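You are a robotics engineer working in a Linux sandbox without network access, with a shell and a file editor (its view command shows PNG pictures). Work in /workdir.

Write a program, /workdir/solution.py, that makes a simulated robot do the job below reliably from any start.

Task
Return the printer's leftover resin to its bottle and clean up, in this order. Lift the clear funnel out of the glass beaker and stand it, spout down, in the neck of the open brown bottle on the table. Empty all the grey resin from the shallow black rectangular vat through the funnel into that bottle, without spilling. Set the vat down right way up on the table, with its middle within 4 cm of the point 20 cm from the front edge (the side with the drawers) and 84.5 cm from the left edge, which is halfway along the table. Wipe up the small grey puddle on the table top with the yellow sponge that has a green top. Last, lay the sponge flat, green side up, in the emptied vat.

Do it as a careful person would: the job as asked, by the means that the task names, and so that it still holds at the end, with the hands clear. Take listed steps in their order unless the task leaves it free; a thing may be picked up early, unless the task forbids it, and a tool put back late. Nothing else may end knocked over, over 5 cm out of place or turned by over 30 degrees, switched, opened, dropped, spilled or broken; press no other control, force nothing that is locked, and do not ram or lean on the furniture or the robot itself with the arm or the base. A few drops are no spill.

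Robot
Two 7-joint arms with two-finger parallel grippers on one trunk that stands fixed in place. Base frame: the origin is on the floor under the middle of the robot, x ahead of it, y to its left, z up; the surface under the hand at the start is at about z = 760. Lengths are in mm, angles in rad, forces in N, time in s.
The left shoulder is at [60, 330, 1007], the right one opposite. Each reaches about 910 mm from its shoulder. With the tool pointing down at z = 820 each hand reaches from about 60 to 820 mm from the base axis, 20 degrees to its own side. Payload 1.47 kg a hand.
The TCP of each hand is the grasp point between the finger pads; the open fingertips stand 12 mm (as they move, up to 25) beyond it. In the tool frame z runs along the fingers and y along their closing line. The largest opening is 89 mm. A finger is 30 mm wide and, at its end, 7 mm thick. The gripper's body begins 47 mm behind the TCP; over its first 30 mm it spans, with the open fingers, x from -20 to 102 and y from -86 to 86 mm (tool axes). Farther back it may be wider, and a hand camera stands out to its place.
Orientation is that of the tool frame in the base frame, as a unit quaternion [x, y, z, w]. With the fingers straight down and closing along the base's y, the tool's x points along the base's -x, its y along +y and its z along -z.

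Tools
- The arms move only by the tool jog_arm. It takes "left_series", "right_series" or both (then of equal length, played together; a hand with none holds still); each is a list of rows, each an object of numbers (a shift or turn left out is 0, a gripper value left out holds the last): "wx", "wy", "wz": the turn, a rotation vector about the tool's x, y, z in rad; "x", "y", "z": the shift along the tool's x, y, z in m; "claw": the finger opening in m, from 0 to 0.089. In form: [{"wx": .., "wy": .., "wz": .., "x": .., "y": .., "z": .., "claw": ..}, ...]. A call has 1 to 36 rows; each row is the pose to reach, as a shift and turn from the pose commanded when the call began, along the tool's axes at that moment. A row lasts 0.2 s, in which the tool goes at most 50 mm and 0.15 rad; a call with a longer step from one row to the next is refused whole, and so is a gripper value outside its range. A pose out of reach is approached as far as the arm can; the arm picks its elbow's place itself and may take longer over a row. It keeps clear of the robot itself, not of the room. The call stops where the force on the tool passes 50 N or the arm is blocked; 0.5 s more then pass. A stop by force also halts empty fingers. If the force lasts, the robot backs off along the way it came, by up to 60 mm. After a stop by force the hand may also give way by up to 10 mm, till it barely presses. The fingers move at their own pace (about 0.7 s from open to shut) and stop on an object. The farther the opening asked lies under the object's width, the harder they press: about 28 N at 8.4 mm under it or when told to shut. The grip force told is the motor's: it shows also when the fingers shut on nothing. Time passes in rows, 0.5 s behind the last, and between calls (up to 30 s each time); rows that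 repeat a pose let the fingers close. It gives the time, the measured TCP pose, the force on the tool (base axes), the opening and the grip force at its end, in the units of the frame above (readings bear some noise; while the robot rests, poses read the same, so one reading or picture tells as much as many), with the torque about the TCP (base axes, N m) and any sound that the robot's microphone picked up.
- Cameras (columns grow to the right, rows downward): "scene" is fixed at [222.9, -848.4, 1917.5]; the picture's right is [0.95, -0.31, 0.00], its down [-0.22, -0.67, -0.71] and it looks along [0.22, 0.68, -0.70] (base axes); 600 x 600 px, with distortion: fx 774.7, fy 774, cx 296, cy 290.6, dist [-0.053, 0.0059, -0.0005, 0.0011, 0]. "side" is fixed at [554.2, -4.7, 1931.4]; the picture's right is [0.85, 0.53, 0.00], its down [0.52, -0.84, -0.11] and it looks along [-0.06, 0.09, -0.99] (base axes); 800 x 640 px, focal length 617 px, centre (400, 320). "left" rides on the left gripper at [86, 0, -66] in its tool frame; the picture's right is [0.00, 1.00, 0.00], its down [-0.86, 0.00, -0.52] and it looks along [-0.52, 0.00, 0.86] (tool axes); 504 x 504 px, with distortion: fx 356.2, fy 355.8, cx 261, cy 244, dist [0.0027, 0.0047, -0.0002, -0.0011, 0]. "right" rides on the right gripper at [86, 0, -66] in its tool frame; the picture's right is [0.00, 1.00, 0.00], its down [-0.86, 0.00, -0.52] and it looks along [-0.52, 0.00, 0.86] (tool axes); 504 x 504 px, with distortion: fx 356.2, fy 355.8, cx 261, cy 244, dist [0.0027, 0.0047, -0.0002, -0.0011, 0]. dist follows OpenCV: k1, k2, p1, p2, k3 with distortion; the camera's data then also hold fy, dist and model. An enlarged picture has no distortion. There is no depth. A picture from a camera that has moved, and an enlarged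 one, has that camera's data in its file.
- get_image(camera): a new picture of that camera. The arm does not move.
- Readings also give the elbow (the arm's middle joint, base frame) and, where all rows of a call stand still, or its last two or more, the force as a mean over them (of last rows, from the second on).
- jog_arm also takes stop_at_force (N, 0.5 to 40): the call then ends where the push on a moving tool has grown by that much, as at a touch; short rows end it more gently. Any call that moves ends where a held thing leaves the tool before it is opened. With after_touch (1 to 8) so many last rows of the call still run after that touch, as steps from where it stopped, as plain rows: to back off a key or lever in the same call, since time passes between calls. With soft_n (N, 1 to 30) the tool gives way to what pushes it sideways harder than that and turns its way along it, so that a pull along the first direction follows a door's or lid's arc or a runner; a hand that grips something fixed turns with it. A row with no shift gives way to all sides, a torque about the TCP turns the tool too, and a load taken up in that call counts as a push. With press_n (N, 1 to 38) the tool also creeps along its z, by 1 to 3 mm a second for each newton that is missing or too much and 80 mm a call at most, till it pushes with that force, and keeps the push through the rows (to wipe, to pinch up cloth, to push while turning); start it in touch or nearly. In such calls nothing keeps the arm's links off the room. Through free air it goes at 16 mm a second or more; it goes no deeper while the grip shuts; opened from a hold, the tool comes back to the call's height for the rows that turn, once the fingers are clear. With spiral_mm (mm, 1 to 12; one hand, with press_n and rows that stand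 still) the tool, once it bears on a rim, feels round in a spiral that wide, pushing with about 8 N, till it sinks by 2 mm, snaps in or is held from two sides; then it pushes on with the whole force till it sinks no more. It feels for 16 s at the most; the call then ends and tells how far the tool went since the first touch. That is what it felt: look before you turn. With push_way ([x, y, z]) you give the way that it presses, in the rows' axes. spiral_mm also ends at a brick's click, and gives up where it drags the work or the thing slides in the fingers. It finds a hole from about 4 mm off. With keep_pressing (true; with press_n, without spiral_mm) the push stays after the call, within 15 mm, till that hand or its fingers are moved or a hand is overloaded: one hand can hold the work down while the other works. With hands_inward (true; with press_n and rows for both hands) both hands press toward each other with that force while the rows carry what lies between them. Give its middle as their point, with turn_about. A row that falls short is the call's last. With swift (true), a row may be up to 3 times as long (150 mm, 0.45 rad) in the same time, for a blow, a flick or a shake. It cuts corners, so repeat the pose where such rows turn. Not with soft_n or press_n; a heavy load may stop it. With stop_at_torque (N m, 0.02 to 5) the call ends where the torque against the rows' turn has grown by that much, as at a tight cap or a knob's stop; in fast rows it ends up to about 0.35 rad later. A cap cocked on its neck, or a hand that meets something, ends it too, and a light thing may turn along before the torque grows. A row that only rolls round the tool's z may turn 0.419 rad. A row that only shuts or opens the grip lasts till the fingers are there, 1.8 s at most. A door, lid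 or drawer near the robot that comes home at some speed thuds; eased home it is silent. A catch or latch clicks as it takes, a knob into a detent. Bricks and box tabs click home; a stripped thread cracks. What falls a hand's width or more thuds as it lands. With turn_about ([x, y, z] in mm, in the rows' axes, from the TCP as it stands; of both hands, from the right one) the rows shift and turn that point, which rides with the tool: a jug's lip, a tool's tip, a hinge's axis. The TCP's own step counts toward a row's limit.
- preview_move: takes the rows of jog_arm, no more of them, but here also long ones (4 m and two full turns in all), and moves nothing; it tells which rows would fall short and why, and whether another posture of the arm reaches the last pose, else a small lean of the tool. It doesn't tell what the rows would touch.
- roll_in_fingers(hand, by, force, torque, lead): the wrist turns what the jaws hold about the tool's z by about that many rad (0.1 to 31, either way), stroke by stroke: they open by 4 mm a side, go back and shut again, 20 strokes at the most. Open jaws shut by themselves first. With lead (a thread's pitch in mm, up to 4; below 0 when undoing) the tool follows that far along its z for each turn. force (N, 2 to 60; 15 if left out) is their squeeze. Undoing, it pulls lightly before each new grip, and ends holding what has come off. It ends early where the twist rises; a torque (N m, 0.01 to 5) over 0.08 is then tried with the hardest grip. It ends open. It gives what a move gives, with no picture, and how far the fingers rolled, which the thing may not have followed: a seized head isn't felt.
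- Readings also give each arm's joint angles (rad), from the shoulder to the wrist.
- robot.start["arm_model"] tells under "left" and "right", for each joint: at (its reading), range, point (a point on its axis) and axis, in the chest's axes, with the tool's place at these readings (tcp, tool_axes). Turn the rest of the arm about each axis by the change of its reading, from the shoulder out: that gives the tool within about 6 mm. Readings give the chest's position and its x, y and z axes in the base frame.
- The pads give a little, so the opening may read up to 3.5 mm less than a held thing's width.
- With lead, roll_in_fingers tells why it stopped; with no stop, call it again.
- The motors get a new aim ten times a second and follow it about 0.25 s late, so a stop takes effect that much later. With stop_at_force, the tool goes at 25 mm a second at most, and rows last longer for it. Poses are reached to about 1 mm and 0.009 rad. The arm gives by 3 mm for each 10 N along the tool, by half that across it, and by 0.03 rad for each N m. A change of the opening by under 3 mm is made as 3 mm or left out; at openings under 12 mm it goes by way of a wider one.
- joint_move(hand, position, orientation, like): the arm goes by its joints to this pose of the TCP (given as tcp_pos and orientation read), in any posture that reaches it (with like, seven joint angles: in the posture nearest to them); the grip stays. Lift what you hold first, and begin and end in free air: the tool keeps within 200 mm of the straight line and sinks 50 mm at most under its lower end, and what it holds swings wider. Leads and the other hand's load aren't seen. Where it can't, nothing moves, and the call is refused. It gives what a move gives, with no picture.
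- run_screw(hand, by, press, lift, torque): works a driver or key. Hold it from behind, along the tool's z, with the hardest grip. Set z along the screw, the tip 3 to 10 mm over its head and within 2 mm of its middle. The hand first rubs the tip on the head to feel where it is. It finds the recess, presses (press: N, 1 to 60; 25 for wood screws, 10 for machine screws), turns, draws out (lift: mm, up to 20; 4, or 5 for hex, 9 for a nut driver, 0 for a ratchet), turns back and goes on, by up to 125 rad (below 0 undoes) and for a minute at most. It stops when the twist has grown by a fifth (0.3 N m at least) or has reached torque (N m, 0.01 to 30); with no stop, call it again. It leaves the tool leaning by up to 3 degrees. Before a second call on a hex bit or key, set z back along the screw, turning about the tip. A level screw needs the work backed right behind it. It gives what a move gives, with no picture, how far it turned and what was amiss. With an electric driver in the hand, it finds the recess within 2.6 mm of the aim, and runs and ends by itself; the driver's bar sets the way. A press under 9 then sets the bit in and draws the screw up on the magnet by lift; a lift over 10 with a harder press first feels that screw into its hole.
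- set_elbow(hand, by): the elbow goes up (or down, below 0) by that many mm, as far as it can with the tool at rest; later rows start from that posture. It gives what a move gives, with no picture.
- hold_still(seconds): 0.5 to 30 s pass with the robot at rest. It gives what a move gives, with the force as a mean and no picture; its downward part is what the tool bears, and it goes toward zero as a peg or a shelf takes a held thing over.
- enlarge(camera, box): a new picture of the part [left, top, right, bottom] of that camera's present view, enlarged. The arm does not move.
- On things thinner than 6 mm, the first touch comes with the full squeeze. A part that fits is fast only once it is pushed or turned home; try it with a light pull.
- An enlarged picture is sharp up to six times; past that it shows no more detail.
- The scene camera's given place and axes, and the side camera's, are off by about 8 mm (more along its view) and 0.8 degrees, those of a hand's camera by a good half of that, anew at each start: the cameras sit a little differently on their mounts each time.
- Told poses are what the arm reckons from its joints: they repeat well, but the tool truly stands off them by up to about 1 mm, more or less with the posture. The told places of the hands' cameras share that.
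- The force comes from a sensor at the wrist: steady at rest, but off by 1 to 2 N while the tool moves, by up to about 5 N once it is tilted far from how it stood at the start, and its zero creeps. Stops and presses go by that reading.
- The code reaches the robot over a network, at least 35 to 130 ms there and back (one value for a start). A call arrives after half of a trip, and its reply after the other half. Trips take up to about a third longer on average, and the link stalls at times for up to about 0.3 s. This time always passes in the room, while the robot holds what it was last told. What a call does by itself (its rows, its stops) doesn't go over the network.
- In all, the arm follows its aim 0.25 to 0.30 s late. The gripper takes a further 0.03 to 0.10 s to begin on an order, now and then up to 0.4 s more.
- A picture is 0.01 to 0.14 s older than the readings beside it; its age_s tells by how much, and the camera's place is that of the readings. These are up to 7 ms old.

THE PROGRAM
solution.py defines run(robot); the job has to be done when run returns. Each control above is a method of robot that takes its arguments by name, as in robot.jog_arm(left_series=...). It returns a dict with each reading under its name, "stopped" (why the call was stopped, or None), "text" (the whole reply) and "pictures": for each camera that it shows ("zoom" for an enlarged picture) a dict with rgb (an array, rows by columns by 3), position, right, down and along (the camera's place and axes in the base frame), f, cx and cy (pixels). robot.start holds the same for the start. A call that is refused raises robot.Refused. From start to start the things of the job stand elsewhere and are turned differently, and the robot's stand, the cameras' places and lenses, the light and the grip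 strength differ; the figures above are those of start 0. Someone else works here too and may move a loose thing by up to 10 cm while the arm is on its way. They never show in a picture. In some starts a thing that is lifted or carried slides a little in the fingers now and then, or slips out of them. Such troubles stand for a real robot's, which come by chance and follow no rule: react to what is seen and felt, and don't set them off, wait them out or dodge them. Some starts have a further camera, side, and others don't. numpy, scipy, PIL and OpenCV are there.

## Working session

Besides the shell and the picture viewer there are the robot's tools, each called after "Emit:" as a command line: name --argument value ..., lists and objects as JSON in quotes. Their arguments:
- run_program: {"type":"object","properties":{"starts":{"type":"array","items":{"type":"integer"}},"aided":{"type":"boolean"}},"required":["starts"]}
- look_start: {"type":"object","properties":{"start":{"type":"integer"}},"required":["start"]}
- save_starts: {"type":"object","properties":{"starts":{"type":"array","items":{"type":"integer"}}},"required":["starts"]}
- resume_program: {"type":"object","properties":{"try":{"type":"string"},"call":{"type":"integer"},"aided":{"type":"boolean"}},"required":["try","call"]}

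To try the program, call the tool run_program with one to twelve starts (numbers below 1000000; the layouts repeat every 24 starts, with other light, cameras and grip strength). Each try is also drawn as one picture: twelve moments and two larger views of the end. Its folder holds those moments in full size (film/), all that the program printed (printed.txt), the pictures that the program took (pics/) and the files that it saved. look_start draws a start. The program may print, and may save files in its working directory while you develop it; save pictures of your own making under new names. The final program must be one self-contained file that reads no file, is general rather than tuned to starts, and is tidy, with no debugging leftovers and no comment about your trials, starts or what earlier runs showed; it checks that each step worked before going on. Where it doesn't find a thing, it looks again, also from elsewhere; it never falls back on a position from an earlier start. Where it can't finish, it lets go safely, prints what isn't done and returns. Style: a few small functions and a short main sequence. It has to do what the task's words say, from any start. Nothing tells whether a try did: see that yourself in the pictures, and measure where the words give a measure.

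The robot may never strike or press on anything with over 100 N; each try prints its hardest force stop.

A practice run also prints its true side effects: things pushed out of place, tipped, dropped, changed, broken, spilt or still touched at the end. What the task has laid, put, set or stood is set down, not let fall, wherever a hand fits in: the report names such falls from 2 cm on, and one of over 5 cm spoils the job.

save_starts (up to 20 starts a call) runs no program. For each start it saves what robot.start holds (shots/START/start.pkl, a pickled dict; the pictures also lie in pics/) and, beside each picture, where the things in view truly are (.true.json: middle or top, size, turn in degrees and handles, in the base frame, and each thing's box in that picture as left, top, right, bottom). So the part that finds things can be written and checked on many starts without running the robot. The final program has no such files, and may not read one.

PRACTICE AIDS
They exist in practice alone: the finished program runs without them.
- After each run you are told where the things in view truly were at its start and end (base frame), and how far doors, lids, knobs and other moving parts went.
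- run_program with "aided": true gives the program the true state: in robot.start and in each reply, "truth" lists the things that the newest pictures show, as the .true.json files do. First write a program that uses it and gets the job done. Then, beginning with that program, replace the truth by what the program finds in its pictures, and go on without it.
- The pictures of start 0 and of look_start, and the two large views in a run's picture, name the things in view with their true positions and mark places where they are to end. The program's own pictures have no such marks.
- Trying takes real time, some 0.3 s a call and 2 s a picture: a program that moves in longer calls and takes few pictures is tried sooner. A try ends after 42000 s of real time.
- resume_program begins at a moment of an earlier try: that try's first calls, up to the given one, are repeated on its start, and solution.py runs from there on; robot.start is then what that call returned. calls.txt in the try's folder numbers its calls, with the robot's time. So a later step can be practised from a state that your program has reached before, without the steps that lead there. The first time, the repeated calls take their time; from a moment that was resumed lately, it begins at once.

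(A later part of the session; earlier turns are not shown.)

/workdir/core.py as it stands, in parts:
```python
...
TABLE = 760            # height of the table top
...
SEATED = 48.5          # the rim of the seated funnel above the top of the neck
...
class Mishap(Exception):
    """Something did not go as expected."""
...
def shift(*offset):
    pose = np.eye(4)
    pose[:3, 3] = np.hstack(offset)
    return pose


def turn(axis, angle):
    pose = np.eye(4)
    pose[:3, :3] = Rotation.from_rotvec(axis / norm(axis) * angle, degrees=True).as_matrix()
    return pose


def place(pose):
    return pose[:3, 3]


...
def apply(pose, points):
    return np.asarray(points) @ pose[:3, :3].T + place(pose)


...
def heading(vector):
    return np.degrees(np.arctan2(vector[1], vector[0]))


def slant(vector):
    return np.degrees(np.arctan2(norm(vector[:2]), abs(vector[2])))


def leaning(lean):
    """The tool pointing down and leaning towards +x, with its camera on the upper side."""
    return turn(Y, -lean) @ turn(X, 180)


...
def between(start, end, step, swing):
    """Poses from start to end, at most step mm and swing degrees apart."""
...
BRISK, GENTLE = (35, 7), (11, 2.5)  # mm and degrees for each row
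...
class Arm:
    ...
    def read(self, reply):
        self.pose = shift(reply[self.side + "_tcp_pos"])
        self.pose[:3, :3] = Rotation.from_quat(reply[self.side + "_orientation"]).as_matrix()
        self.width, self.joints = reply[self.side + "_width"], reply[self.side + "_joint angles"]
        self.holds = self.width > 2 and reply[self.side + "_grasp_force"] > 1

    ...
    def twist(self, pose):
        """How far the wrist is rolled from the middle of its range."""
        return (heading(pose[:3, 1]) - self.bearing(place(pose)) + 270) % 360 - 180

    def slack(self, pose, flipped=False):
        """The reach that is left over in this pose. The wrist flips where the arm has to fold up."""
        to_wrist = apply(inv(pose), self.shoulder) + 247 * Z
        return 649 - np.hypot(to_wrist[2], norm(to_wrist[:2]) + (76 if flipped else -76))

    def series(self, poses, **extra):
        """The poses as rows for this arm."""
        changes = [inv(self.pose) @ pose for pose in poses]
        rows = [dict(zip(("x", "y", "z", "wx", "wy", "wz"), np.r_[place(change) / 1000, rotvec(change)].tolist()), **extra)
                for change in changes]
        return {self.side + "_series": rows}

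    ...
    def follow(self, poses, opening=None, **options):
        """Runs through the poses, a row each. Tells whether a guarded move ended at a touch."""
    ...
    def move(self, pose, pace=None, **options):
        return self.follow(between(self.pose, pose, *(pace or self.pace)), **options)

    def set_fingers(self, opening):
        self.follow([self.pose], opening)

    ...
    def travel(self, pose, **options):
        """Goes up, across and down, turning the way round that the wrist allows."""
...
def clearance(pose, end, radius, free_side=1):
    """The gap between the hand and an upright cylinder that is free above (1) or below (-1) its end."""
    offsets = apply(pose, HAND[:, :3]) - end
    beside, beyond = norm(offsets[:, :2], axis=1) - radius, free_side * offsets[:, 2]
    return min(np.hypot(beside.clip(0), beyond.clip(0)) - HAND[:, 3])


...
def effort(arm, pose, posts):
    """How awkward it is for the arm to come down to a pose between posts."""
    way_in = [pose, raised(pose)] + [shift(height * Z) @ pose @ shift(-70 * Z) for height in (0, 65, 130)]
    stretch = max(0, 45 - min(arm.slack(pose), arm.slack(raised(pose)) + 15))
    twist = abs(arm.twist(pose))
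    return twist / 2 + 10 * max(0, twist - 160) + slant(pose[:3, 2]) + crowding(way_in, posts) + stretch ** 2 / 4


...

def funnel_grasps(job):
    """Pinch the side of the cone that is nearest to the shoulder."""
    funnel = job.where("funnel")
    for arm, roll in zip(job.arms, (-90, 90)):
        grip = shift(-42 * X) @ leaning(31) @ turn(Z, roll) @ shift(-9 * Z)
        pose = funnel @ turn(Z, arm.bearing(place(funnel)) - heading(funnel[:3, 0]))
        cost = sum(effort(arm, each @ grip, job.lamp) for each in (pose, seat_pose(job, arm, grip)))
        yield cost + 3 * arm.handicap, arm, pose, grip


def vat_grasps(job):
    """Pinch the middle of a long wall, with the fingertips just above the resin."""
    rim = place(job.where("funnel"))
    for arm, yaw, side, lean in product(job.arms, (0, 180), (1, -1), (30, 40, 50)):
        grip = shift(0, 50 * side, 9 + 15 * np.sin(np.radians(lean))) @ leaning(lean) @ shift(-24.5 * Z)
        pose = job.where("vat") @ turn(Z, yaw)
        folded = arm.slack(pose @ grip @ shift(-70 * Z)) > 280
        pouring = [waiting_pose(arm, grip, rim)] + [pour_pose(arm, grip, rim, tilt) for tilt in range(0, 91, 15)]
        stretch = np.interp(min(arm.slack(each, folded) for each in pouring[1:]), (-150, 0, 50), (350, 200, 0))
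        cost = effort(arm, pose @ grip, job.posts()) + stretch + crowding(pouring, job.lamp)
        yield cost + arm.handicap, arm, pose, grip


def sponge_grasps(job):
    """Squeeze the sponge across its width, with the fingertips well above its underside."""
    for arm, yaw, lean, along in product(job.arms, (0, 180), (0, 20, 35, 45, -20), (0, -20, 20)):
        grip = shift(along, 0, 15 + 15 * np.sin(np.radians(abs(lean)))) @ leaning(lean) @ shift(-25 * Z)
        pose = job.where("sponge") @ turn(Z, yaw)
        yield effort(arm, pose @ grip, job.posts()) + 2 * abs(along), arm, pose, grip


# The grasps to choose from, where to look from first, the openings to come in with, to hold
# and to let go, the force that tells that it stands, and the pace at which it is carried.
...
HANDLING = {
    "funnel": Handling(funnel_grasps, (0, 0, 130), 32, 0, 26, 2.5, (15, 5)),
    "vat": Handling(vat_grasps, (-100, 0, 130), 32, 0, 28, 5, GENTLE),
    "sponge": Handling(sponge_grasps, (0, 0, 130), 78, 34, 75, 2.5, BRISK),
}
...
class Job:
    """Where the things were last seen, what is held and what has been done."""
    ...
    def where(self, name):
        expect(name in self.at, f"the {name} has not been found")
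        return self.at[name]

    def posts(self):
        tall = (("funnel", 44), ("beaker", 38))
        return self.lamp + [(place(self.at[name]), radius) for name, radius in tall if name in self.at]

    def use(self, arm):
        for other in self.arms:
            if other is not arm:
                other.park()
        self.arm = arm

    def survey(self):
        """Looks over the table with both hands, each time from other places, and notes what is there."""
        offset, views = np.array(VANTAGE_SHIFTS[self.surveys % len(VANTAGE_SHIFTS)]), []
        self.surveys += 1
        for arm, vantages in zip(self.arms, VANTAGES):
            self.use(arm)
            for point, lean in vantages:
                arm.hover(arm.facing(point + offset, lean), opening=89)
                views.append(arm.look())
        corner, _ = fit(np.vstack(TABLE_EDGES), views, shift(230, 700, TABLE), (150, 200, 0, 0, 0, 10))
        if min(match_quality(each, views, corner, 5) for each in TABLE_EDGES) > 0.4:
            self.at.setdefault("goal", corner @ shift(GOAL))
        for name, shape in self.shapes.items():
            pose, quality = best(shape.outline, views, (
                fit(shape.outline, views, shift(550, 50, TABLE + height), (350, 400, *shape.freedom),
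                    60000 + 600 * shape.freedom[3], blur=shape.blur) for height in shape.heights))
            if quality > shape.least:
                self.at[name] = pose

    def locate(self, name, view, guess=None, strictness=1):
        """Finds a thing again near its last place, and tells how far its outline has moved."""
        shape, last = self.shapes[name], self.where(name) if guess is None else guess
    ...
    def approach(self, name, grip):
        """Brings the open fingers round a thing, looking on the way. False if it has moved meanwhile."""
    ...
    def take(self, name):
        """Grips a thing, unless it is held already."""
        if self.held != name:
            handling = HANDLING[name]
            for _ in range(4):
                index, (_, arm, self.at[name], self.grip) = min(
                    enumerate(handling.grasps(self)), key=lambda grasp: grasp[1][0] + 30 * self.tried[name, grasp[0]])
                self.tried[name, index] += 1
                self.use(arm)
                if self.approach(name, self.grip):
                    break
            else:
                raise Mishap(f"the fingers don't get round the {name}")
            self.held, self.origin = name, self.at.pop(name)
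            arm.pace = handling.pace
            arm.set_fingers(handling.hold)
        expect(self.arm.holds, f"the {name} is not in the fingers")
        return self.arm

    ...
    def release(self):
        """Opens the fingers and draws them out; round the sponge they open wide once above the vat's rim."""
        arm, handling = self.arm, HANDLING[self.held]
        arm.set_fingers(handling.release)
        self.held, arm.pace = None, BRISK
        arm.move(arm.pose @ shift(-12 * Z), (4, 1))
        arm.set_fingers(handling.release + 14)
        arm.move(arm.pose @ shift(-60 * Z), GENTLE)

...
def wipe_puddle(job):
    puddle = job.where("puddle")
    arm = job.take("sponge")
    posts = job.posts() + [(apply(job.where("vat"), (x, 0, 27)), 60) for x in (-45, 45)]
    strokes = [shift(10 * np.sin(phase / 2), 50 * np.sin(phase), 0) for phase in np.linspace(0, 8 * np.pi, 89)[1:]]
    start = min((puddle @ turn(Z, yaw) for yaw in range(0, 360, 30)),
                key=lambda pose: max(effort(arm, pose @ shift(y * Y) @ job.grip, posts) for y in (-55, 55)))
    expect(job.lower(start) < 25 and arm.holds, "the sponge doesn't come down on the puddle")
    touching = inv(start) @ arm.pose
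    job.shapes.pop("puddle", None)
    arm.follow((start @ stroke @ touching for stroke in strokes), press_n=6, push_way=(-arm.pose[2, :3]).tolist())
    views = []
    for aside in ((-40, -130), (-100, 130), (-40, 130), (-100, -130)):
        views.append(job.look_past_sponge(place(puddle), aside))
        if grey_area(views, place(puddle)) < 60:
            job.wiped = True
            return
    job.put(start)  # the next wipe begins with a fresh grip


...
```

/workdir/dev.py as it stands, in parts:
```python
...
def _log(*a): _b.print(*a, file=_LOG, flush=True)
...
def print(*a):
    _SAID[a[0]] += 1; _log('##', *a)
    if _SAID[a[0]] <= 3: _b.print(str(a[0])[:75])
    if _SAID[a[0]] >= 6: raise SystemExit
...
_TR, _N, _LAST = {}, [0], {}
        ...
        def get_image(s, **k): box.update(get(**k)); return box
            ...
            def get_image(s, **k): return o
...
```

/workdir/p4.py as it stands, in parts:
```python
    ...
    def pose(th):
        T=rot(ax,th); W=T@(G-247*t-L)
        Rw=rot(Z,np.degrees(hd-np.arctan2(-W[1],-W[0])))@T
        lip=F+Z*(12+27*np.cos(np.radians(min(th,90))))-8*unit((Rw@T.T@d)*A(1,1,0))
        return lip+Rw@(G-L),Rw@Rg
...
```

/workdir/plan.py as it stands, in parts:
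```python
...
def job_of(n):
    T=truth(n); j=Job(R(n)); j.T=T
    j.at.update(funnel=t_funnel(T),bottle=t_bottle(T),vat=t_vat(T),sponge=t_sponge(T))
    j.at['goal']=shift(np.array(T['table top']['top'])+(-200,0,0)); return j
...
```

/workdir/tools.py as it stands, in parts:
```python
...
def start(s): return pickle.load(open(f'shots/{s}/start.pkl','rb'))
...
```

```bash
cd /workdir && cat > x3.py <<'EOF'

def run(robot):
    np.set_printoptions(precision=0, suppress=True)
    arm = Arm(robot, "left")
    def truth():
        r = robot.get_image(camera="left")
        t = [t for t in r["truth"] if t["name"] == "sponge"][0]
        return np.array(t["centre"]), t["top_z"] - t["centre"][2]
    def rel():
        c, h = truth()
        d = apply(inv(arm.pose), c)
        return f"{d} h{h:.0f}"
    def grip(along, lean, z=15, tip=-25): return shift(along, 0, z + 15 * np.sin(np.radians(abs(lean)))) @ leaning(lean) @ shift(tip * Z)
    for along, lean, z, hold in ((-20, 45, 15, 44), (-20, 45, 8, 44), (-10, 45, 15, 44), (-10, 45, 15, 34), (-20, 45, 8, 34), (-20, 45, 15, 34)):
        c, h = truth()
        if h > 20: print("tipped"); return
        S = shift(c[0], c[1], TABLE)
        P = S @ grip(along, lean, z)
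        arm.move(P, (5, 2), stop_at_force=6)
        out = f"a{along} L{lean} z{z} h{hold}: open {rel()}"
        r = robot.jog_arm(**arm.series([arm.pose] * 3, claw=hold / 1000)); arm.read(r)
        out += f" | shut w{arm.width} g{r['left_grasp_force']} {rel()}"
        P = arm.pose.copy()
        try:
            arm.move(shift(-30, 0, 120) @ P); out += f" | up {rel()}"
            arm.follow([r for a, b in ((shift(-30, 0, 120), shift(-130, -60, 220)), (shift(-130, -60, 220), shift(40, -20, 80))) for r in between(a @ P, b @ P, *BRISK)])
            out += f" | moved {rel()}"
            t = arm.move(P, (3, 1), stop_at_force=5); out += f" | down {t} {arm.pose[2,3]-P[2,3]:.0f} {rel()}"
        finally:
            print(out)
        arm.set_fingers(78)
EOF
cat core.py x3.py > solution.py
```

```text
(no output)
```

Emit:
resume_program --try "024_start140" --call 89 --aided true

```text
start 140: the program ran to its end; ended at 395 s after 72 calls; force stops 0; side effects: none; picture: runs/026_start140/film.png
truly, at the start (base frame, mm): funnel middle [490.0, 196.0, 831.0], turned -90.0 degrees; resin vat middle [468.0, -203.0, 773.0], turned 101.0 degrees; grey resin bottle middle [641.0, 80.0, 844.0], turned 162.0 degrees; table top top [633.0, -186.0, 760.0], turned -90.0 degrees; sponge middle [520.0, 80.0, 776.0]; vat top [468.0, -203.0, 764.0], turned 101.0 degrees
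truly, at the end (base frame, mm): funnel middle [652.0, 79.0, 933.0], turned -110.0 degrees; resin bottle top [654.0, 83.0, 764.0], turned 160.0 degrees; resin vat middle [435.0, -185.0, 773.0], turned 153.0 degrees; grey resin bottle middle [654.0, 83.0, 844.0], turned 160.0 degrees; table top top [633.0, -186.0, 760.0], turned -90.0 degrees; sponge middle [532.0, 76.0, 776.0]; vat top [435.0, -185.0, 764.0], turned 153.0 degrees; lab beaker middle [489.0, 202.0, 807.0], turned -91.0 degrees; plastic scraper middle [612.0, -54.0, 765.0], turned -117.0 degrees; resin bottle cap middle [679.0, -39.0, 771.0], turned -90.0 degrees; notebook middle [565.0, -96.0, 642.0], turned 0.0 degrees; plate thumb screw middle [741.0, 39.0, 768.0], turned -90.0 degrees; left table drawer middle [450.0, 316.0, 658.0], slid to 0.0 (shut 0.0, open 330.0); build plate middle [719.0, 276.0, 804.0], turned -75.0 degrees; middle table drawer middle [450.0, -187.0, 658.0], slid to 0.0 (shut 0.0, open 330.0); crumpled paper towel middle [692.0, 309.0, 765.0], its own corners [[686.0, 378.0, 764.0], [633.0, 301.0, 760.0], [713.0, 165.0, 766.0], [736.0, 317.0, 760.0]], 82% lying open
truly, parts that move: left table drawer slides from 0 (shut) to 330 (open) mm: 0 at the start, 0 to 0 on the way, 0 at the end; middle table drawer slides from 0 (shut) to 330 (open) mm: 0 at the start, 0 to 0 on the way, 0 at the end; printer power switch slides from 0 (shut) to 9 (open) mm: -0 at the start, -0 to -0 on the way, -0 at the end; printer print button slides from 0 (shut) to 2 (open) mm: -0 at the start, -0 to -0 on the way, -0 at the end; printer clean button slides from 0 (shut) to 2 (open) mm: -0 at the start, -0 to -0 on the way, -0 at the end
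a-20 L45 z15 h44: open [ 7.  0. 46.] h16 | shut w45.2 g3.4 [ 7.  0. 47.] h16 | up [ 5.  0. 52.] h19 | moved [ 5. -0. 50.] h17 | down False 1 [ 9.  1. 50.] h17
a-20 L45 z8 h44: open [13. -0. 41.] h16 | shut w45.2 g4.8 [13. -1. 44.] h16 | up [11.  0. 46.] h18 | moved [12.  0. 45.] h18 | down False 1 [14.  0. 44.] h16
a-10 L45 z15 h44: open [-0. -0. 40.] h16 | shut w45.5 g4.7 [-0. -1. 42.] h16 | up [-1. -0. 46.] h19 | moved [-1.  0. 44.] h17 | down False 1 [ 2.  1. 44.] h17
a-10 L45 z15 h34: open [-0. -0. 38.] h16 | shut w35.6 g5.8 [-1. -1. 41.] h16 | up [-3. -0. 45.] h19 | moved [-3.  0. 44.] h18 | down False 2 [ 1.  1. 43.] h17
a-20 L45 z8 h34: open [12. -0. 41.] h16 | shut w35.6 g7.2 [13.  0. 45.] h16 | up [10.  0. 49.] h19 | moved [10.  0. 48.] h18 | down False 2 [14.  0. 48.] h16
a-20 L45 z15 h34: open [ 8.  0. 46.] h16 | shut w35.1 g4.5 [ 7. -1. 49.] h16 | up [ 6.  0. 53.] h18 | moved [ 6.  0. 52.] h18 | down False 1 [11.  0. 50.] h19
```

```bash
cd /workdir && sed -n 88,102p runs/024_start140/calls.txt | cut -c1-200; cat > x4.py <<'EOF'

def run(robot):
    np.set_printoptions(precision=1, suppress=True)
    arm = Arm(robot, "left")
    print(robot.start["text"][:900])
    r = robot.get_image(camera="left")
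    print([t for t in r["truth"] if t["name"] in ("sponge", "lab beaker")])
    print(arm.pose)
    robot.get_image(camera="scene")
EOF
cat core.py x4.py > solution.py
```

```text
88 289.4 s jog_arm
89 289.4 s get_image
90 291.7 s jog_arm
91 296.6 s jog_arm
92 298.5 s jog_arm
93 304.2 s jog_arm
94 309.4 s jog_arm
95 311.4 s jog_arm
96 313.5 s jog_arm
97 315.1 s jog_arm
98 316.5 s jog_arm
99 318.7 s jog_arm
100 323.7 s jog_arm
101 327.6 s jog_arm
102 327.6 s get_image
```

Emit:
resume_program --try "024_start140" --call 92 --aided true

```text
start 140: the program ran to its end; ended at 299 s after 2 calls; force stops 0; side effects: sponge tipped; sponge is still touched; sponge doesn't lie flat; sponge was laid on the spill, not wiped over it; picture: runs/027_start140/film.png
truly, at the start (base frame, mm): funnel middle [490.0, 196.0, 831.0], turned -90.0 degrees; resin vat middle [468.0, -203.0, 773.0], turned 101.0 degrees; grey resin bottle middle [641.0, 80.0, 844.0], turned 162.0 degrees; table top top [633.0, -186.0, 760.0], turned -90.0 degrees; sponge middle [520.0, 80.0, 776.0]; vat top [468.0, -203.0, 764.0], turned 101.0 degrees
truly, at the end (base frame, mm): funnel middle [640.0, 76.0, 934.0], turned -100.0 degrees; resin vat middle [435.0, -185.0, 773.0], turned 153.0 degrees; grey resin bottle middle [641.0, 80.0, 844.0], turned 162.0 degrees; table top top [633.0, -186.0, 760.0], turned -90.0 degrees; sponge middle [390.0, 16.0, 798.0]; vat top [435.0, -185.0, 764.0], turned 153.0 degrees; lab beaker middle [489.0, 202.0, 807.0], turned -91.0 degrees; plastic scraper middle [612.0, -54.0, 765.0], turned -117.0 degrees; middle table drawer middle [450.0, -187.0, 658.0], slid to 0.0 (shut 0.0, open 330.0); notebook middle [565.0, -96.0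, 642.0], turned 0.0 degrees; resin bottle cap middle [679.0, -39.0, 771.0], turned -90.0 degrees; left table drawer middle [450.0, 316.0, 658.0], slid to 0.0 (shut 0.0, open 330.0); plate thumb screw middle [741.0, 39.0, 768.0], turned -90.0 degrees; wash tub lid middle [565.0, -462.0, 852.0], turned -90.0 degrees; alcohol wash tub middle [565.0, -462.0, 802.0], turned -90.0 degrees; build plate middle [719.0, 276.0, 804.0], turned -75.0 degrees
truly, parts that move: left table drawer slides from 0 (shut) to 330 (open) mm: 0 at the start, 0 to 0 on the way, 0 at the end; middle table drawer slides from 0 (shut) to 330 (open) mm: 0 at the start, 0 to 0 on the way, 0 at the end
time: 298.5
left_tcp_pos: [379.6, 22.4, 853.0]
left_orientation: [0.892, -0.237, 0.372, 0.099]
left_ft_force: [-0.7, 1.2, 5.0]
left_ft_torque: [-0.08, 0.04, -0.08]
left_width: 34.8
left_grasp_force: 3.8
left_joint angles: [-0.859, -0.654, 1.555, 2.813, -0.635, -0.592, 1.145]
left_elbow: [-15.9, 161.1, 1239.9]
right_tcp_pos: [270.0, -519.3, 1077.5]
right_orientation: [0.919, -0.354, 0.162, 0.063]
right_ft_force: [-0.8, 0.4, 0.6]
right_ft_torque: [-0.03, -0.09, 0.01]
right_width: 88.9
right_grasp_force: 0.0
right_joint angles: [-0.333, -1.03, -0.232, 2.569, -0.298, 1.255, 0.29]
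right_elbow: [-157.0, -267.9, 1201.9]
left joints allow a turn about the tool's z of: [1.745, -2.967]
chest position: [-0.3, 0.3, 1007.0]
chest axes: [[1.0, 0.0, 0.0002], [0.0, 1.0, -0.0001], [-0.0002, 0.0001, 1.0]]
stopped in row 7 (left hand): the force on the tool changed by as much as was asked; the commanded po
[{'name': 'sponge', 'centre': [390.0, 16.0, 798.0], 'corners': [[430.0, 29.0, 772.0], [385.0, 54.0, 821.0], [357.0, 1.0, 821.0], [399.0, -26.0, 775.0]], 'top_z': 843.0}, {'name': 'lab beaker', 'centre': [489.0, 202.0, 807.0], 'size': [75.0, 71.0, 95.0], 'yaw': -91.0, 'tilt': 0, 'foot_top_z': [760.0, 855.0]}]
[[  0.6  -0.5   0.6 379.6]
 [ -0.3  -0.9  -0.4  22.4]
 [  0.7   0.   -0.7 853. ]
 [  0.    0.    0.    1. ]]
```

```bash
cd /workdir && cat > plan4.py <<'EOF'
import core
core.find_lamp=lambda p:[]
from core import *
from plan import job_of
def grasps(job, cants=(0,-12,12), wc=2):
    for arm, yaw, lean, cant in product(job.arms, (0, 180), (0, 20, 35, 45, -20), cants):
        grip = shift(0, 0, 15 + 15 * np.sin(np.radians(abs(lean)))) @ turn(X, cant) @ leaning(lean) @ shift(-25 * Z)
        pose = job.where("sponge") @ turn(Z, yaw)
        yield effort(arm, pose @ grip, job.posts()) + wc * abs(cant), arm, pose, grip, lean, cant
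for n in range(24):
    j=job_of(n); j.lamp=[(place(j.at['goal'])+(280,-230,448),185,-1)]
    j.at['beaker']=j.at['funnel']@shift(-19*Z); j.at['funnel']=shift(SEATED*Z)@j.at['bottle']
    j.at['vat']=shift(j.at['goal'][:3,3])
    out='%2d %s y%4.0f:'%(n,np.round(place(j.at['sponge'])[:2]),heading(j.at['sponge'][:3,0]))
    G=sorted(grasps(j),key=lambda g:g[0]); sel=G[:2]+[next(g for g in G if g[5]==0)]
    for c,arm,pose,grip,lean,cant in sel:
        P=pose@grip; way=[P]+[shift(h*Z)@P@shift(-70*Z) for h in (0,65,130)]
        out+=' | %s c%3.0f L%3.0f k%3.0f tw%4.0f sl%3.0f %s'%(arm.side[0],c,lean,cant,arm.twist(P),arm.slack(P),[int(min(clearance(w,*p) for w in way)) for p in j.posts()[1:]])
    print(out)
EOF
python plan4.py; grep -h "fit survey puddle" runs/*/log.txt | awk '{print $(NF-1), $NF}' | grep -o 'q[0-9.]*' | sort | uniq -c
```

```text
 0 [381. 175.] y-124: | r c  1 L  0 k  0 tw  -2 sl125 [224, 50] | r c 21 L 20 k  0 tw  -2 sl215 [243, 88] | r c  1 L  0 k  0 tw  -2 sl125 [224, 50]
 1 [684. 201.] y-114: | r c 58 L 45 k  0 tw  26 sl 55 [52, 84] | l c 59 L 20 k  0 tw  78 sl101 [77, 67] | r c 58 L 45 k  0 tw  26 sl 55 [52, 84]
 2 [520. 180.] y 180: | l c107 L 20 k 12 tw  19 sl304 [43, 19] | r c122 L 20 k 12 tw -48 sl134 [43, 19] | l c193 L 45 k  0 tw  19 sl391 [85, 6]
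 3 [451. 141.] y 172: | r c191 L  0 k-12 tw 122 sl159 [59, 12] | l c192 L 20 k 12 tw  18 sl353 [53, 7] | l c294 L 45 k  0 tw  18 sl439 [98, -3]
 4 [431. 306.] y  90: | r c130 L 45 k-12 tw  31 sl146 [154, 21] | l c134 L 35 k 12 tw -88 sl374 [197, 24] | l c139 L 45 k  0 tw -89 sl314 [191, 20]
 5 [405. 202.] y-179: | l c 31 L 20 k  0 tw  21 sl438 [189, 57] | l c 46 L 35 k  0 tw  22 sl483 [224, 89] | l c 31 L 20 k  0 tw  21 sl438 [189, 57]
 6 [330. 272.] y -93: | r c 31 L 20 k  0 tw  21 sl147 [192, 58] | l c 41 L  0 k  0 tw -81 sl445 [197, 45] | r c 31 L 20 k  0 tw  21 sl147 [192, 58]
 7 [459.  30.] y  98: | l c 22 L  0 k  0 tw -45 sl224 [79, 135] | r c 28 L  0 k  0 tw  56 sl186 [79, 72] | l c 22 L  0 k  0 tw -45 sl224 [79, 135]
 8 [334. 210.] y  91: | r c 14 L  0 k  0 tw  28 sl118 [184, 44] | l c 33 L  0 k  0 tw -65 sl422 [184, 44] | r c 14 L  0 k  0 tw  28 sl118 [184, 44]
 9 [408. 303.] y 153: | l c 31 L 20 k  0 tw -23 sl456 [231, 51] | l c 47 L 35 k  0 tw -23 sl500 [266, 81] | l c 31 L 20 k  0 tw -23 sl456 [231, 51]
10 [570. 130.] y 180: | l c110 L 20 k 12 tw  22 sl236 [36, 19] | r c120 L 20 k 12 tw -42 sl137 [36, 19] | l c195 L 45 k  0 tw  22 sl326 [98, 6]
11 [342. 198.] y 111: | l c 22 L  0 k  0 tw -44 sl410 [209, 104] | r c 24 L  0 k  0 tw  49 sl125 [209, 104] | l c 22 L  0 k  0 tw -44 sl410 [209, 104]
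12 [424. 322.] y-117: | r c 38 L 35 k  0 tw   2 sl119 [222, 35] | r c 46 L 45 k  0 tw   2 sl141 [223, 37] | r c 38 L 35 k  0 tw   2 sl119 [222, 35]
13 [406. 213.] y 158: | l c 14 L  0 k  0 tw  -3 sl357 [329, 30] | l c 22 L 20 k  0 tw  -3 sl448 [368, 61] | l c 14 L  0 k  0 tw  -3 sl357 [329, 30]
14 [618. 131.] y  94: | l c153 L 20 k  0 tw -67 sl162 [14, 28] | l c180 L 20 k 12 tw -67 sl211 [25, 15] | l c153 L 20 k  0 tw -67 sl162 [14, 28]
15 [319. 186.] y -98: | r c  9 L  0 k  0 tw  19 sl146 [118, 72] | r c 30 L 20 k  0 tw  19 sl231 [116, 92] | r c  9 L  0 k  0 tw  19 sl146 [118, 72]
16 [328. 227.] y-111: | r c  2 L  0 k  0 tw   4 sl105 [132, 55] | r c 22 L 20 k  0 tw   4 sl195 [136, 75] | r c  2 L  0 k  0 tw   4 sl105 [132, 55]
17 [556. 140.] y-177: | r c168 L-20 k-12 tw 139 sl141 [56, 19] | l c177 L-20 k-12 tw-156 sl249 [56, 19] | l c249 L  0 k  0 tw-156 sl192 [8, 20]
18 [302. 246.] y 177: | l c  8 L  0 k  0 tw  17 sl464 [170, 41] | l c 29 L 20 k  0 tw  17 sl552 [210, 91] | l c  8 L  0 k  0 tw  17 sl464 [170, 41]
19 [570.  80.] y 180: | l c113 L 20 k 12 tw  27 sl208 [36, 19] | r c119 L 20 k 12 tw -39 sl170 [36, 19] | l c197 L 45 k  0 tw  27 sl301 [98, 6]
20 [520.  80.] y 180: | l c134 L 35 k 12 tw  30 sl296 [43, 18] | l c140 L 45 k 12 tw  30 sl320 [66, 19] | l c199 L 45 k  0 tw  29 sl341 [63, 6]
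21 [470. 130.] y 180: | l c113 L 20 k 12 tw  27 sl318 [36, 19] | r c124 L 20 k 12 tw -49 sl204 [36, 19] | l c197 L 45 k  0 tw  27 sl409 [83, 6]
22 [340. 293.] y-158: | l c 35 L 20 k  0 tw  30 sl516 [207, 62] | r c 42 L 20 k  0 tw -45 sl103 [207, 62] | l c 35 L 20 k  0 tw  30 sl516 [207, 62]
23 [570. 198.] y 176: | r c156 L-20 k-12 tw 130 sl 85 [66, 21] | l c174 L 20 k 12 tw  11 sl272 [15, 21] | l c273 L  0 k  0 tw-169 sl196 [13, 32]
      2 q0.51
      2 q0.52
      1 q0.59
      1 q0.60
      1 q0.61
      3 q0.69
      2 q0.70
      1 q0.73
      3 q0.74
      1 q0.77
      4 q0.78
      1 q0.79
      7 q0.80
      2 q0.81
      6 q0.82
      5 q0.83
      5 q0.84
      2 q0.85
      3 q0.86
      6 q0.89
      3 q0.90
      1 q0.92
      4 q0.93
      2 q0.94
      3 q0.95
      5 q0.96
     36 q0.97
     15 q0.98
```

```bash
cd /workdir && python - <<'EOF'
s=open('core.py').read()
def rep(a,b):
    global s
    assert s.count(a)==1,(s.count(a),a); s=s.replace(a,b)
rep('''def funnel_grasps(job):
''','''# The hand comes in turned by the cant, in the thing's frame; the jaws then square the thing to the grip.
Grasp = namedtuple("Grasp", "cost arm pose grip cant", defaults=[np.eye(4)])


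def funnel_grasps(job):
''')
rep("yield cost + 3 * arm.handicap, arm, pose, grip","yield Grasp(cost + 3 * arm.handicap, arm, pose, grip)")
rep("yield cost + arm.handicap, arm, pose, grip","yield Grasp(cost + arm.handicap, arm, pose, grip)")
rep('''    """Squeeze the sponge across its width, with the fingertips well above its underside."""
    for arm, yaw, lean, along in product(job.arms, (0, 180), (0, 20, 35, 45, -20), (0, -20, 20)):
        grip = shift(along, 0, 15 + 15 * np.sin(np.radians(abs(lean)))) @ leaning(lean) @ shift(-25 * Z)
        pose = job.where("sponge") @ turn(Z, yaw)
        yield effort(arm, pose @ grip, job.posts()) + 2 * abs(along), arm, pose, grip
''','''    """Squeeze the sponge across its middle, with the fingertips well above its underside."""
    for arm, yaw, lean, angle in product(job.arms, (0, 180), (0, 20, 35, 45, -20), (0, -12, 12)):
        grip = shift(Z * (13 + 15 * np.sin(np.radians(abs(lean))))) @ leaning(lean) @ shift(-25 * Z)
        pose, cant = job.where("sponge") @ turn(Z, yaw), shift(16 * Z) @ turn(X, angle) @ shift(-19 * Z if angle else -16 * Z)
        yield Grasp(effort(arm, pose @ cant @ grip, job.posts()) + 2 * abs(angle), arm, pose, grip, cant)
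''')
rep('''                index, (_, arm, self.at[name], self.grip) = min(
                    enumerate(handling.grasps(self)), key=lambda grasp: grasp[1][0] + 30 * self.tried[name, grasp[0]])
                self.tried[name, index] += 1
                self.use(arm)
                if self.approach(name, self.grip):
                    break
            else:
                raise Mishap(f"the fingers don't get round the {name}")
            self.held, self.origin = name, self.at.pop(name)
''','''                index, (_, arm, self.at[name], self.grip, cant) = min(
                    enumerate(handling.grasps(self)), key=lambda each: each[1].cost + 30 * self.tried[name, each[0]])
                self.tried[name, index] += 1
                self.use(arm)
                if self.approach(name, cant @ self.grip):
                    break
            else:
                raise Mishap(f"the fingers don't get round the {name}")
            self.held, self.origin = name, self.at.pop(name) @ cant
''')
rep('''            if quality > shape.least:
                self.at[name] = pose
''','''            if quality > shape.least:
                self.at[name] = pose
        if "puddle" in self.at:
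            self.shapes.pop("puddle", None)  # it stays where it is, but loses its shape to the sponge
''')
rep('''    job.shapes.pop("puddle", None)
    arm.follow((start''','''    arm.follow((start''')
rep("78, 34, 75, 2.5, BRISK","78, 40, 75, 2.5, BRISK")
open('core.py','w').write(s)
EOF
grep -H "fit survey puddle" runs/*/log.txt | awk -F: '!seen[$1]++' | sed 's/runs.//; s/.log.txt: *fit survey puddle//' | awk '{q=$NF; sub("q","",q); if (q<0.8) print}'
cat > x5.py <<'EOF'

# ---- experiment: the last two steps, from a state with the vat set down
find_lamp = lambda p: []
_wipe_follow = Arm.follow
def _sp(arm, tag):
    r = arm.robot.get_image(camera=arm.side)
    t = [t for t in r["truth"] if t["name"] == "sponge"]
    if t: _b.print(tag, np.round(apply(inv(arm.pose), t[0]["centre"])), "h%.0f" % (t[0]["top_z"] - t[0]["centre"][2]), "z%.0f" % t[0]["centre"][2], "w", arm.width, "tcp z%.0f" % arm.pose[2, 3], "slant%.0f" % slant(arm.pose[:3, 2]))
def _f(self, poses, opening=None, **o):
    if "press_n" in o: _sp(self, "before wipe")
    if opening == HANDLING["sponge"].hold: _sp(self, "open")
    r = _wipe_follow(self, poses, opening, **o)
    if "press_n" in o: _sp(self, "after wipe")
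    if opening == HANDLING["sponge"].hold: _sp(self, "shut")
    return r
Arm.follow = _f
_lower = Job.lower
def _lo(self, pose):
    self.arm.travel(shift(70 * Z) @ pose @ self.grip); _sp(self.arm, "over")
    h = _lower(self, pose); _b.print("lower %.0f" % h); return h
Job.lower = _lo
_init, _survey = Job.__init__, Job.survey
def _i(self, robot): _init(self, robot); self.emptied = True
def _s(self):
    _survey(self); self.at["beaker"] = shift(np.array(_TR["lab beaker"]["centre"]) + 48 * Z)
Job.__init__, Job.survey = _i, _s
EOF
cat core.py dev.py x5.py > solution.py
```

```text
(no output)
```

Emit:
resume_program --try "024_start140" --call 83 --aided true

```text
start 140: the program ran to its end; ended at 429 s after 52 calls; force stops 0; side effects: none; picture: runs/028_start140/film.png
truly, at the start (base frame, mm): funnel middle [490.0, 196.0, 831.0], turned -90.0 degrees; resin vat middle [468.0, -203.0, 773.0], turned 101.0 degrees; grey resin bottle middle [641.0, 80.0, 844.0], turned 162.0 degrees; table top top [633.0, -186.0, 760.0], turned -90.0 degrees; sponge middle [520.0, 80.0, 776.0]; vat top [468.0, -203.0, 764.0], turned 101.0 degrees
truly, at the end (base frame, mm): funnel middle [640.0, 76.0, 934.0], turned -100.0 degrees; resin vat middle [435.0, -185.0, 773.0], turned 153.0 degrees; grey resin bottle middle [641.0, 80.0, 844.0], turned 162.0 degrees; table top top [633.0, -186.0, 760.0], turned -90.0 degrees; sponge middle [435.0, -190.0, 778.0]; vat top [435.0, -185.0, 764.0], turned 153.0 degrees; wash tub lid middle [565.0, -462.0, 852.0], turned -90.0 degrees; alcohol wash tub middle [565.0, -462.0, 802.0], turned -90.0 degrees; printed plaque middle [653.0, 491.0, 844.0], turned -121.0 degrees
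truly, parts that move: spray trigger turns from 0 (shut) to 26 (open) degrees: -0 at the start, -0 to -0 on the way, -0 at the end; right vat clamp turns from 0 (shut) to 90 (open) degrees: 0 at the start, 0 to 0 on the way, 0 at the end; left table drawer slides from 0 (shut) to 330 (open) mm: 0 at the start, 0 to 0 on the way, 0 at the end; easel back leg turns from 0 (shut) to 34 (open) degrees: -0 at the start, -0 to -0 on the way, -0 at the end; printer power switch slides from 0 (shut) to 9 (open) mm: -0 at the start, -0 to -0 on the way, -0 at the end; printer print button slides from 0 (shut) to 2 (open) mm: -0 at the start, -0 to -0 on the way, -0 at the end; printer clean button slides from 0 (shut) to 2 (open) mm: -0 at the start, -0 to -0 on the way, -0 at the end; middle table drawer slides from 0 (shut) to 330 (open) mm: 0 at the start, 0 to 0 on the way, 0 at the end
open [-3. -1. 28.] h16 z776 w 77.5 tcp z800 slant37
shut [-2. -2. 31.] h17 z776 w 41.1 tcp z802 slant37
over [-5. -2. 35.] h26 z839 w 40.8 tcp z870 slant35
lower 6
before wipe [-2. -2. 32.] h22 z780 w 41.1 tcp z808 slant35
after wipe [ 1.  2. 27.] h22 z777 w 41.6 tcp z798 slant35
over [-4. -3. 35.] h25 z843 w 40.8 tcp z874 slant35
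lower 6
Done.
```

```bash
cd /workdir && python - <<'EOF'
s=open('core.py').read()
def rep(a,b):
    global s
    assert s.count(a)==1,(s.count(a),a); s=s.replace(a,b)
rep('''# The hand comes in turned by the cant, in the thing's frame; the jaws then square the thing to the grip.
Grasp = namedtuple("Grasp", "cost arm pose grip cant", defaults=[np.eye(4)])


''','')
rep("yield Grasp(cost + 3 * arm.handicap, arm, pose, grip)","yield cost + 3 * arm.handicap, arm, pose, grip")
rep("yield Grasp(cost + arm.handicap, arm, pose, grip)","yield cost + arm.handicap, arm, pose, grip")
a=s.index('    """Squeeze the sponge across its middle'); b=s.index("# The grasps to choose from")
s=s[:a]+'''    """Squeeze the sponge across its middle, with the fingertips clear of its underside."""
    for arm, yaw, lean, cant in product(job.arms, (0, 180), (0, 20, 35, 45, -20), (0, -12, 12)):
        height = 14 + 15 * np.sin(np.radians(abs(lean))) - abs(cant) / 4
        grip = shift(height * Z) @ turn(X, cant) @ leaning(lean) @ shift(-25 * Z)
        pose = job.where("sponge") @ turn(Z, yaw)
        yield effort(arm, pose @ grip, job.posts()) + 2 * abs(cant), arm, pose, grip


'''+s[b:]
rep('''self.grip, cant) = min(
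                    enumerate(handling.grasps(self)), key=lambda each: each[1].cost + 30 * self.tried[name, each[0]])''','''self.grip) = min(
                    enumerate(handling.grasps(self)), key=lambda grasp: grasp[1][0] + 30 * self.tried[name, grasp[0]])''')
rep("self.approach(name, cant @ self.grip)","self.approach(name, self.grip)")
rep("self.at.pop(name) @ cant","self.at.pop(name)")
rep("78, 40, 75, 2.5, BRISK","78, 42, 75, 2.5, BRISK")
rep("arm.move(arm.pose @ shift(-12 * Z), (4, 1))","arm.move(arm.pose @ shift(-16 * Z), (4, 1))")
rep("arm.move(arm.pose @ shift(-60 * Z), GENTLE)","arm.move(arm.pose @ shift(-56 * Z), GENTLE)")
open('core.py','w').write(s)
x=open('x5.py').read()
open('x6.py','w').write(x[:x.index('_init, _survey')].replace('find_lamp = lambda p: []\n','').replace('_b.print("lower %.0f" % h)','_log("lower %.0f" % h)').replace('if t: _b.print(','if t: _log("@@",').replace('''    self.arm.travel(shift(70 * Z) @ pose @ self.grip); _sp(self.arm, "over")''','''    if self.held == "sponge": self.arm.travel(shift(70 * Z) @ pose @ self.grip); _sp(self.arm, "over")'''))
EOF
diff core_024.py core.py; cat core.py dev.py x6.py > solution.py
```

```text
432,434c432,435
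<     """Squeeze the sponge across its width, with the fingertips well above its underside."""
<     for arm, yaw, lean, along in product(job.arms, (0, 180), (0, 20, 35, 45, -20), (0, -20, 20)):
<         grip = shift(along, 0, 15 + 15 * np.sin(np.radians(abs(lean)))) @ leaning(lean) @ shift(-25 * Z)
---
>     """Squeeze the sponge across its middle, with the fingertips clear of its underside."""
>     for arm, yaw, lean, cant in product(job.arms, (0, 180), (0, 20, 35, 45, -20), (0, -12, 12)):
>         height = 14 + 15 * np.sin(np.radians(abs(lean))) - abs(cant) / 4
>         grip = shift(height * Z) @ turn(X, cant) @ leaning(lean) @ shift(-25 * Z)
436c437
<         yield effort(arm, pose @ grip, job.posts()) + 2 * abs(along), arm, pose, grip
---
>         yield effort(arm, pose @ grip, job.posts()) + 2 * abs(cant), arm, pose, grip
445c446
<     "sponge": Handling(sponge_grasps, (0, 0, 130), 78, 34, 75, 2.5, BRISK),
---
>     "sponge": Handling(sponge_grasps, (0, 0, 130), 78, 42, 75, 2.5, BRISK),
496a498,499
>         if "puddle" in self.at:
>             self.shapes.pop("puddle", None)  # it stays where it is, but loses its shape to the sponge
558c561
<         arm.move(arm.pose @ shift(-12 * Z), (4, 1))
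---
>         arm.move(arm.pose @ shift(-16 * Z), (4, 1))
560c563
<         arm.move(arm.pose @ shift(-60 * Z), GENTLE)
---
>         arm.move(arm.pose @ shift(-56 * Z), GENTLE)
696d698
<     job.shapes.pop("puddle", None)
```

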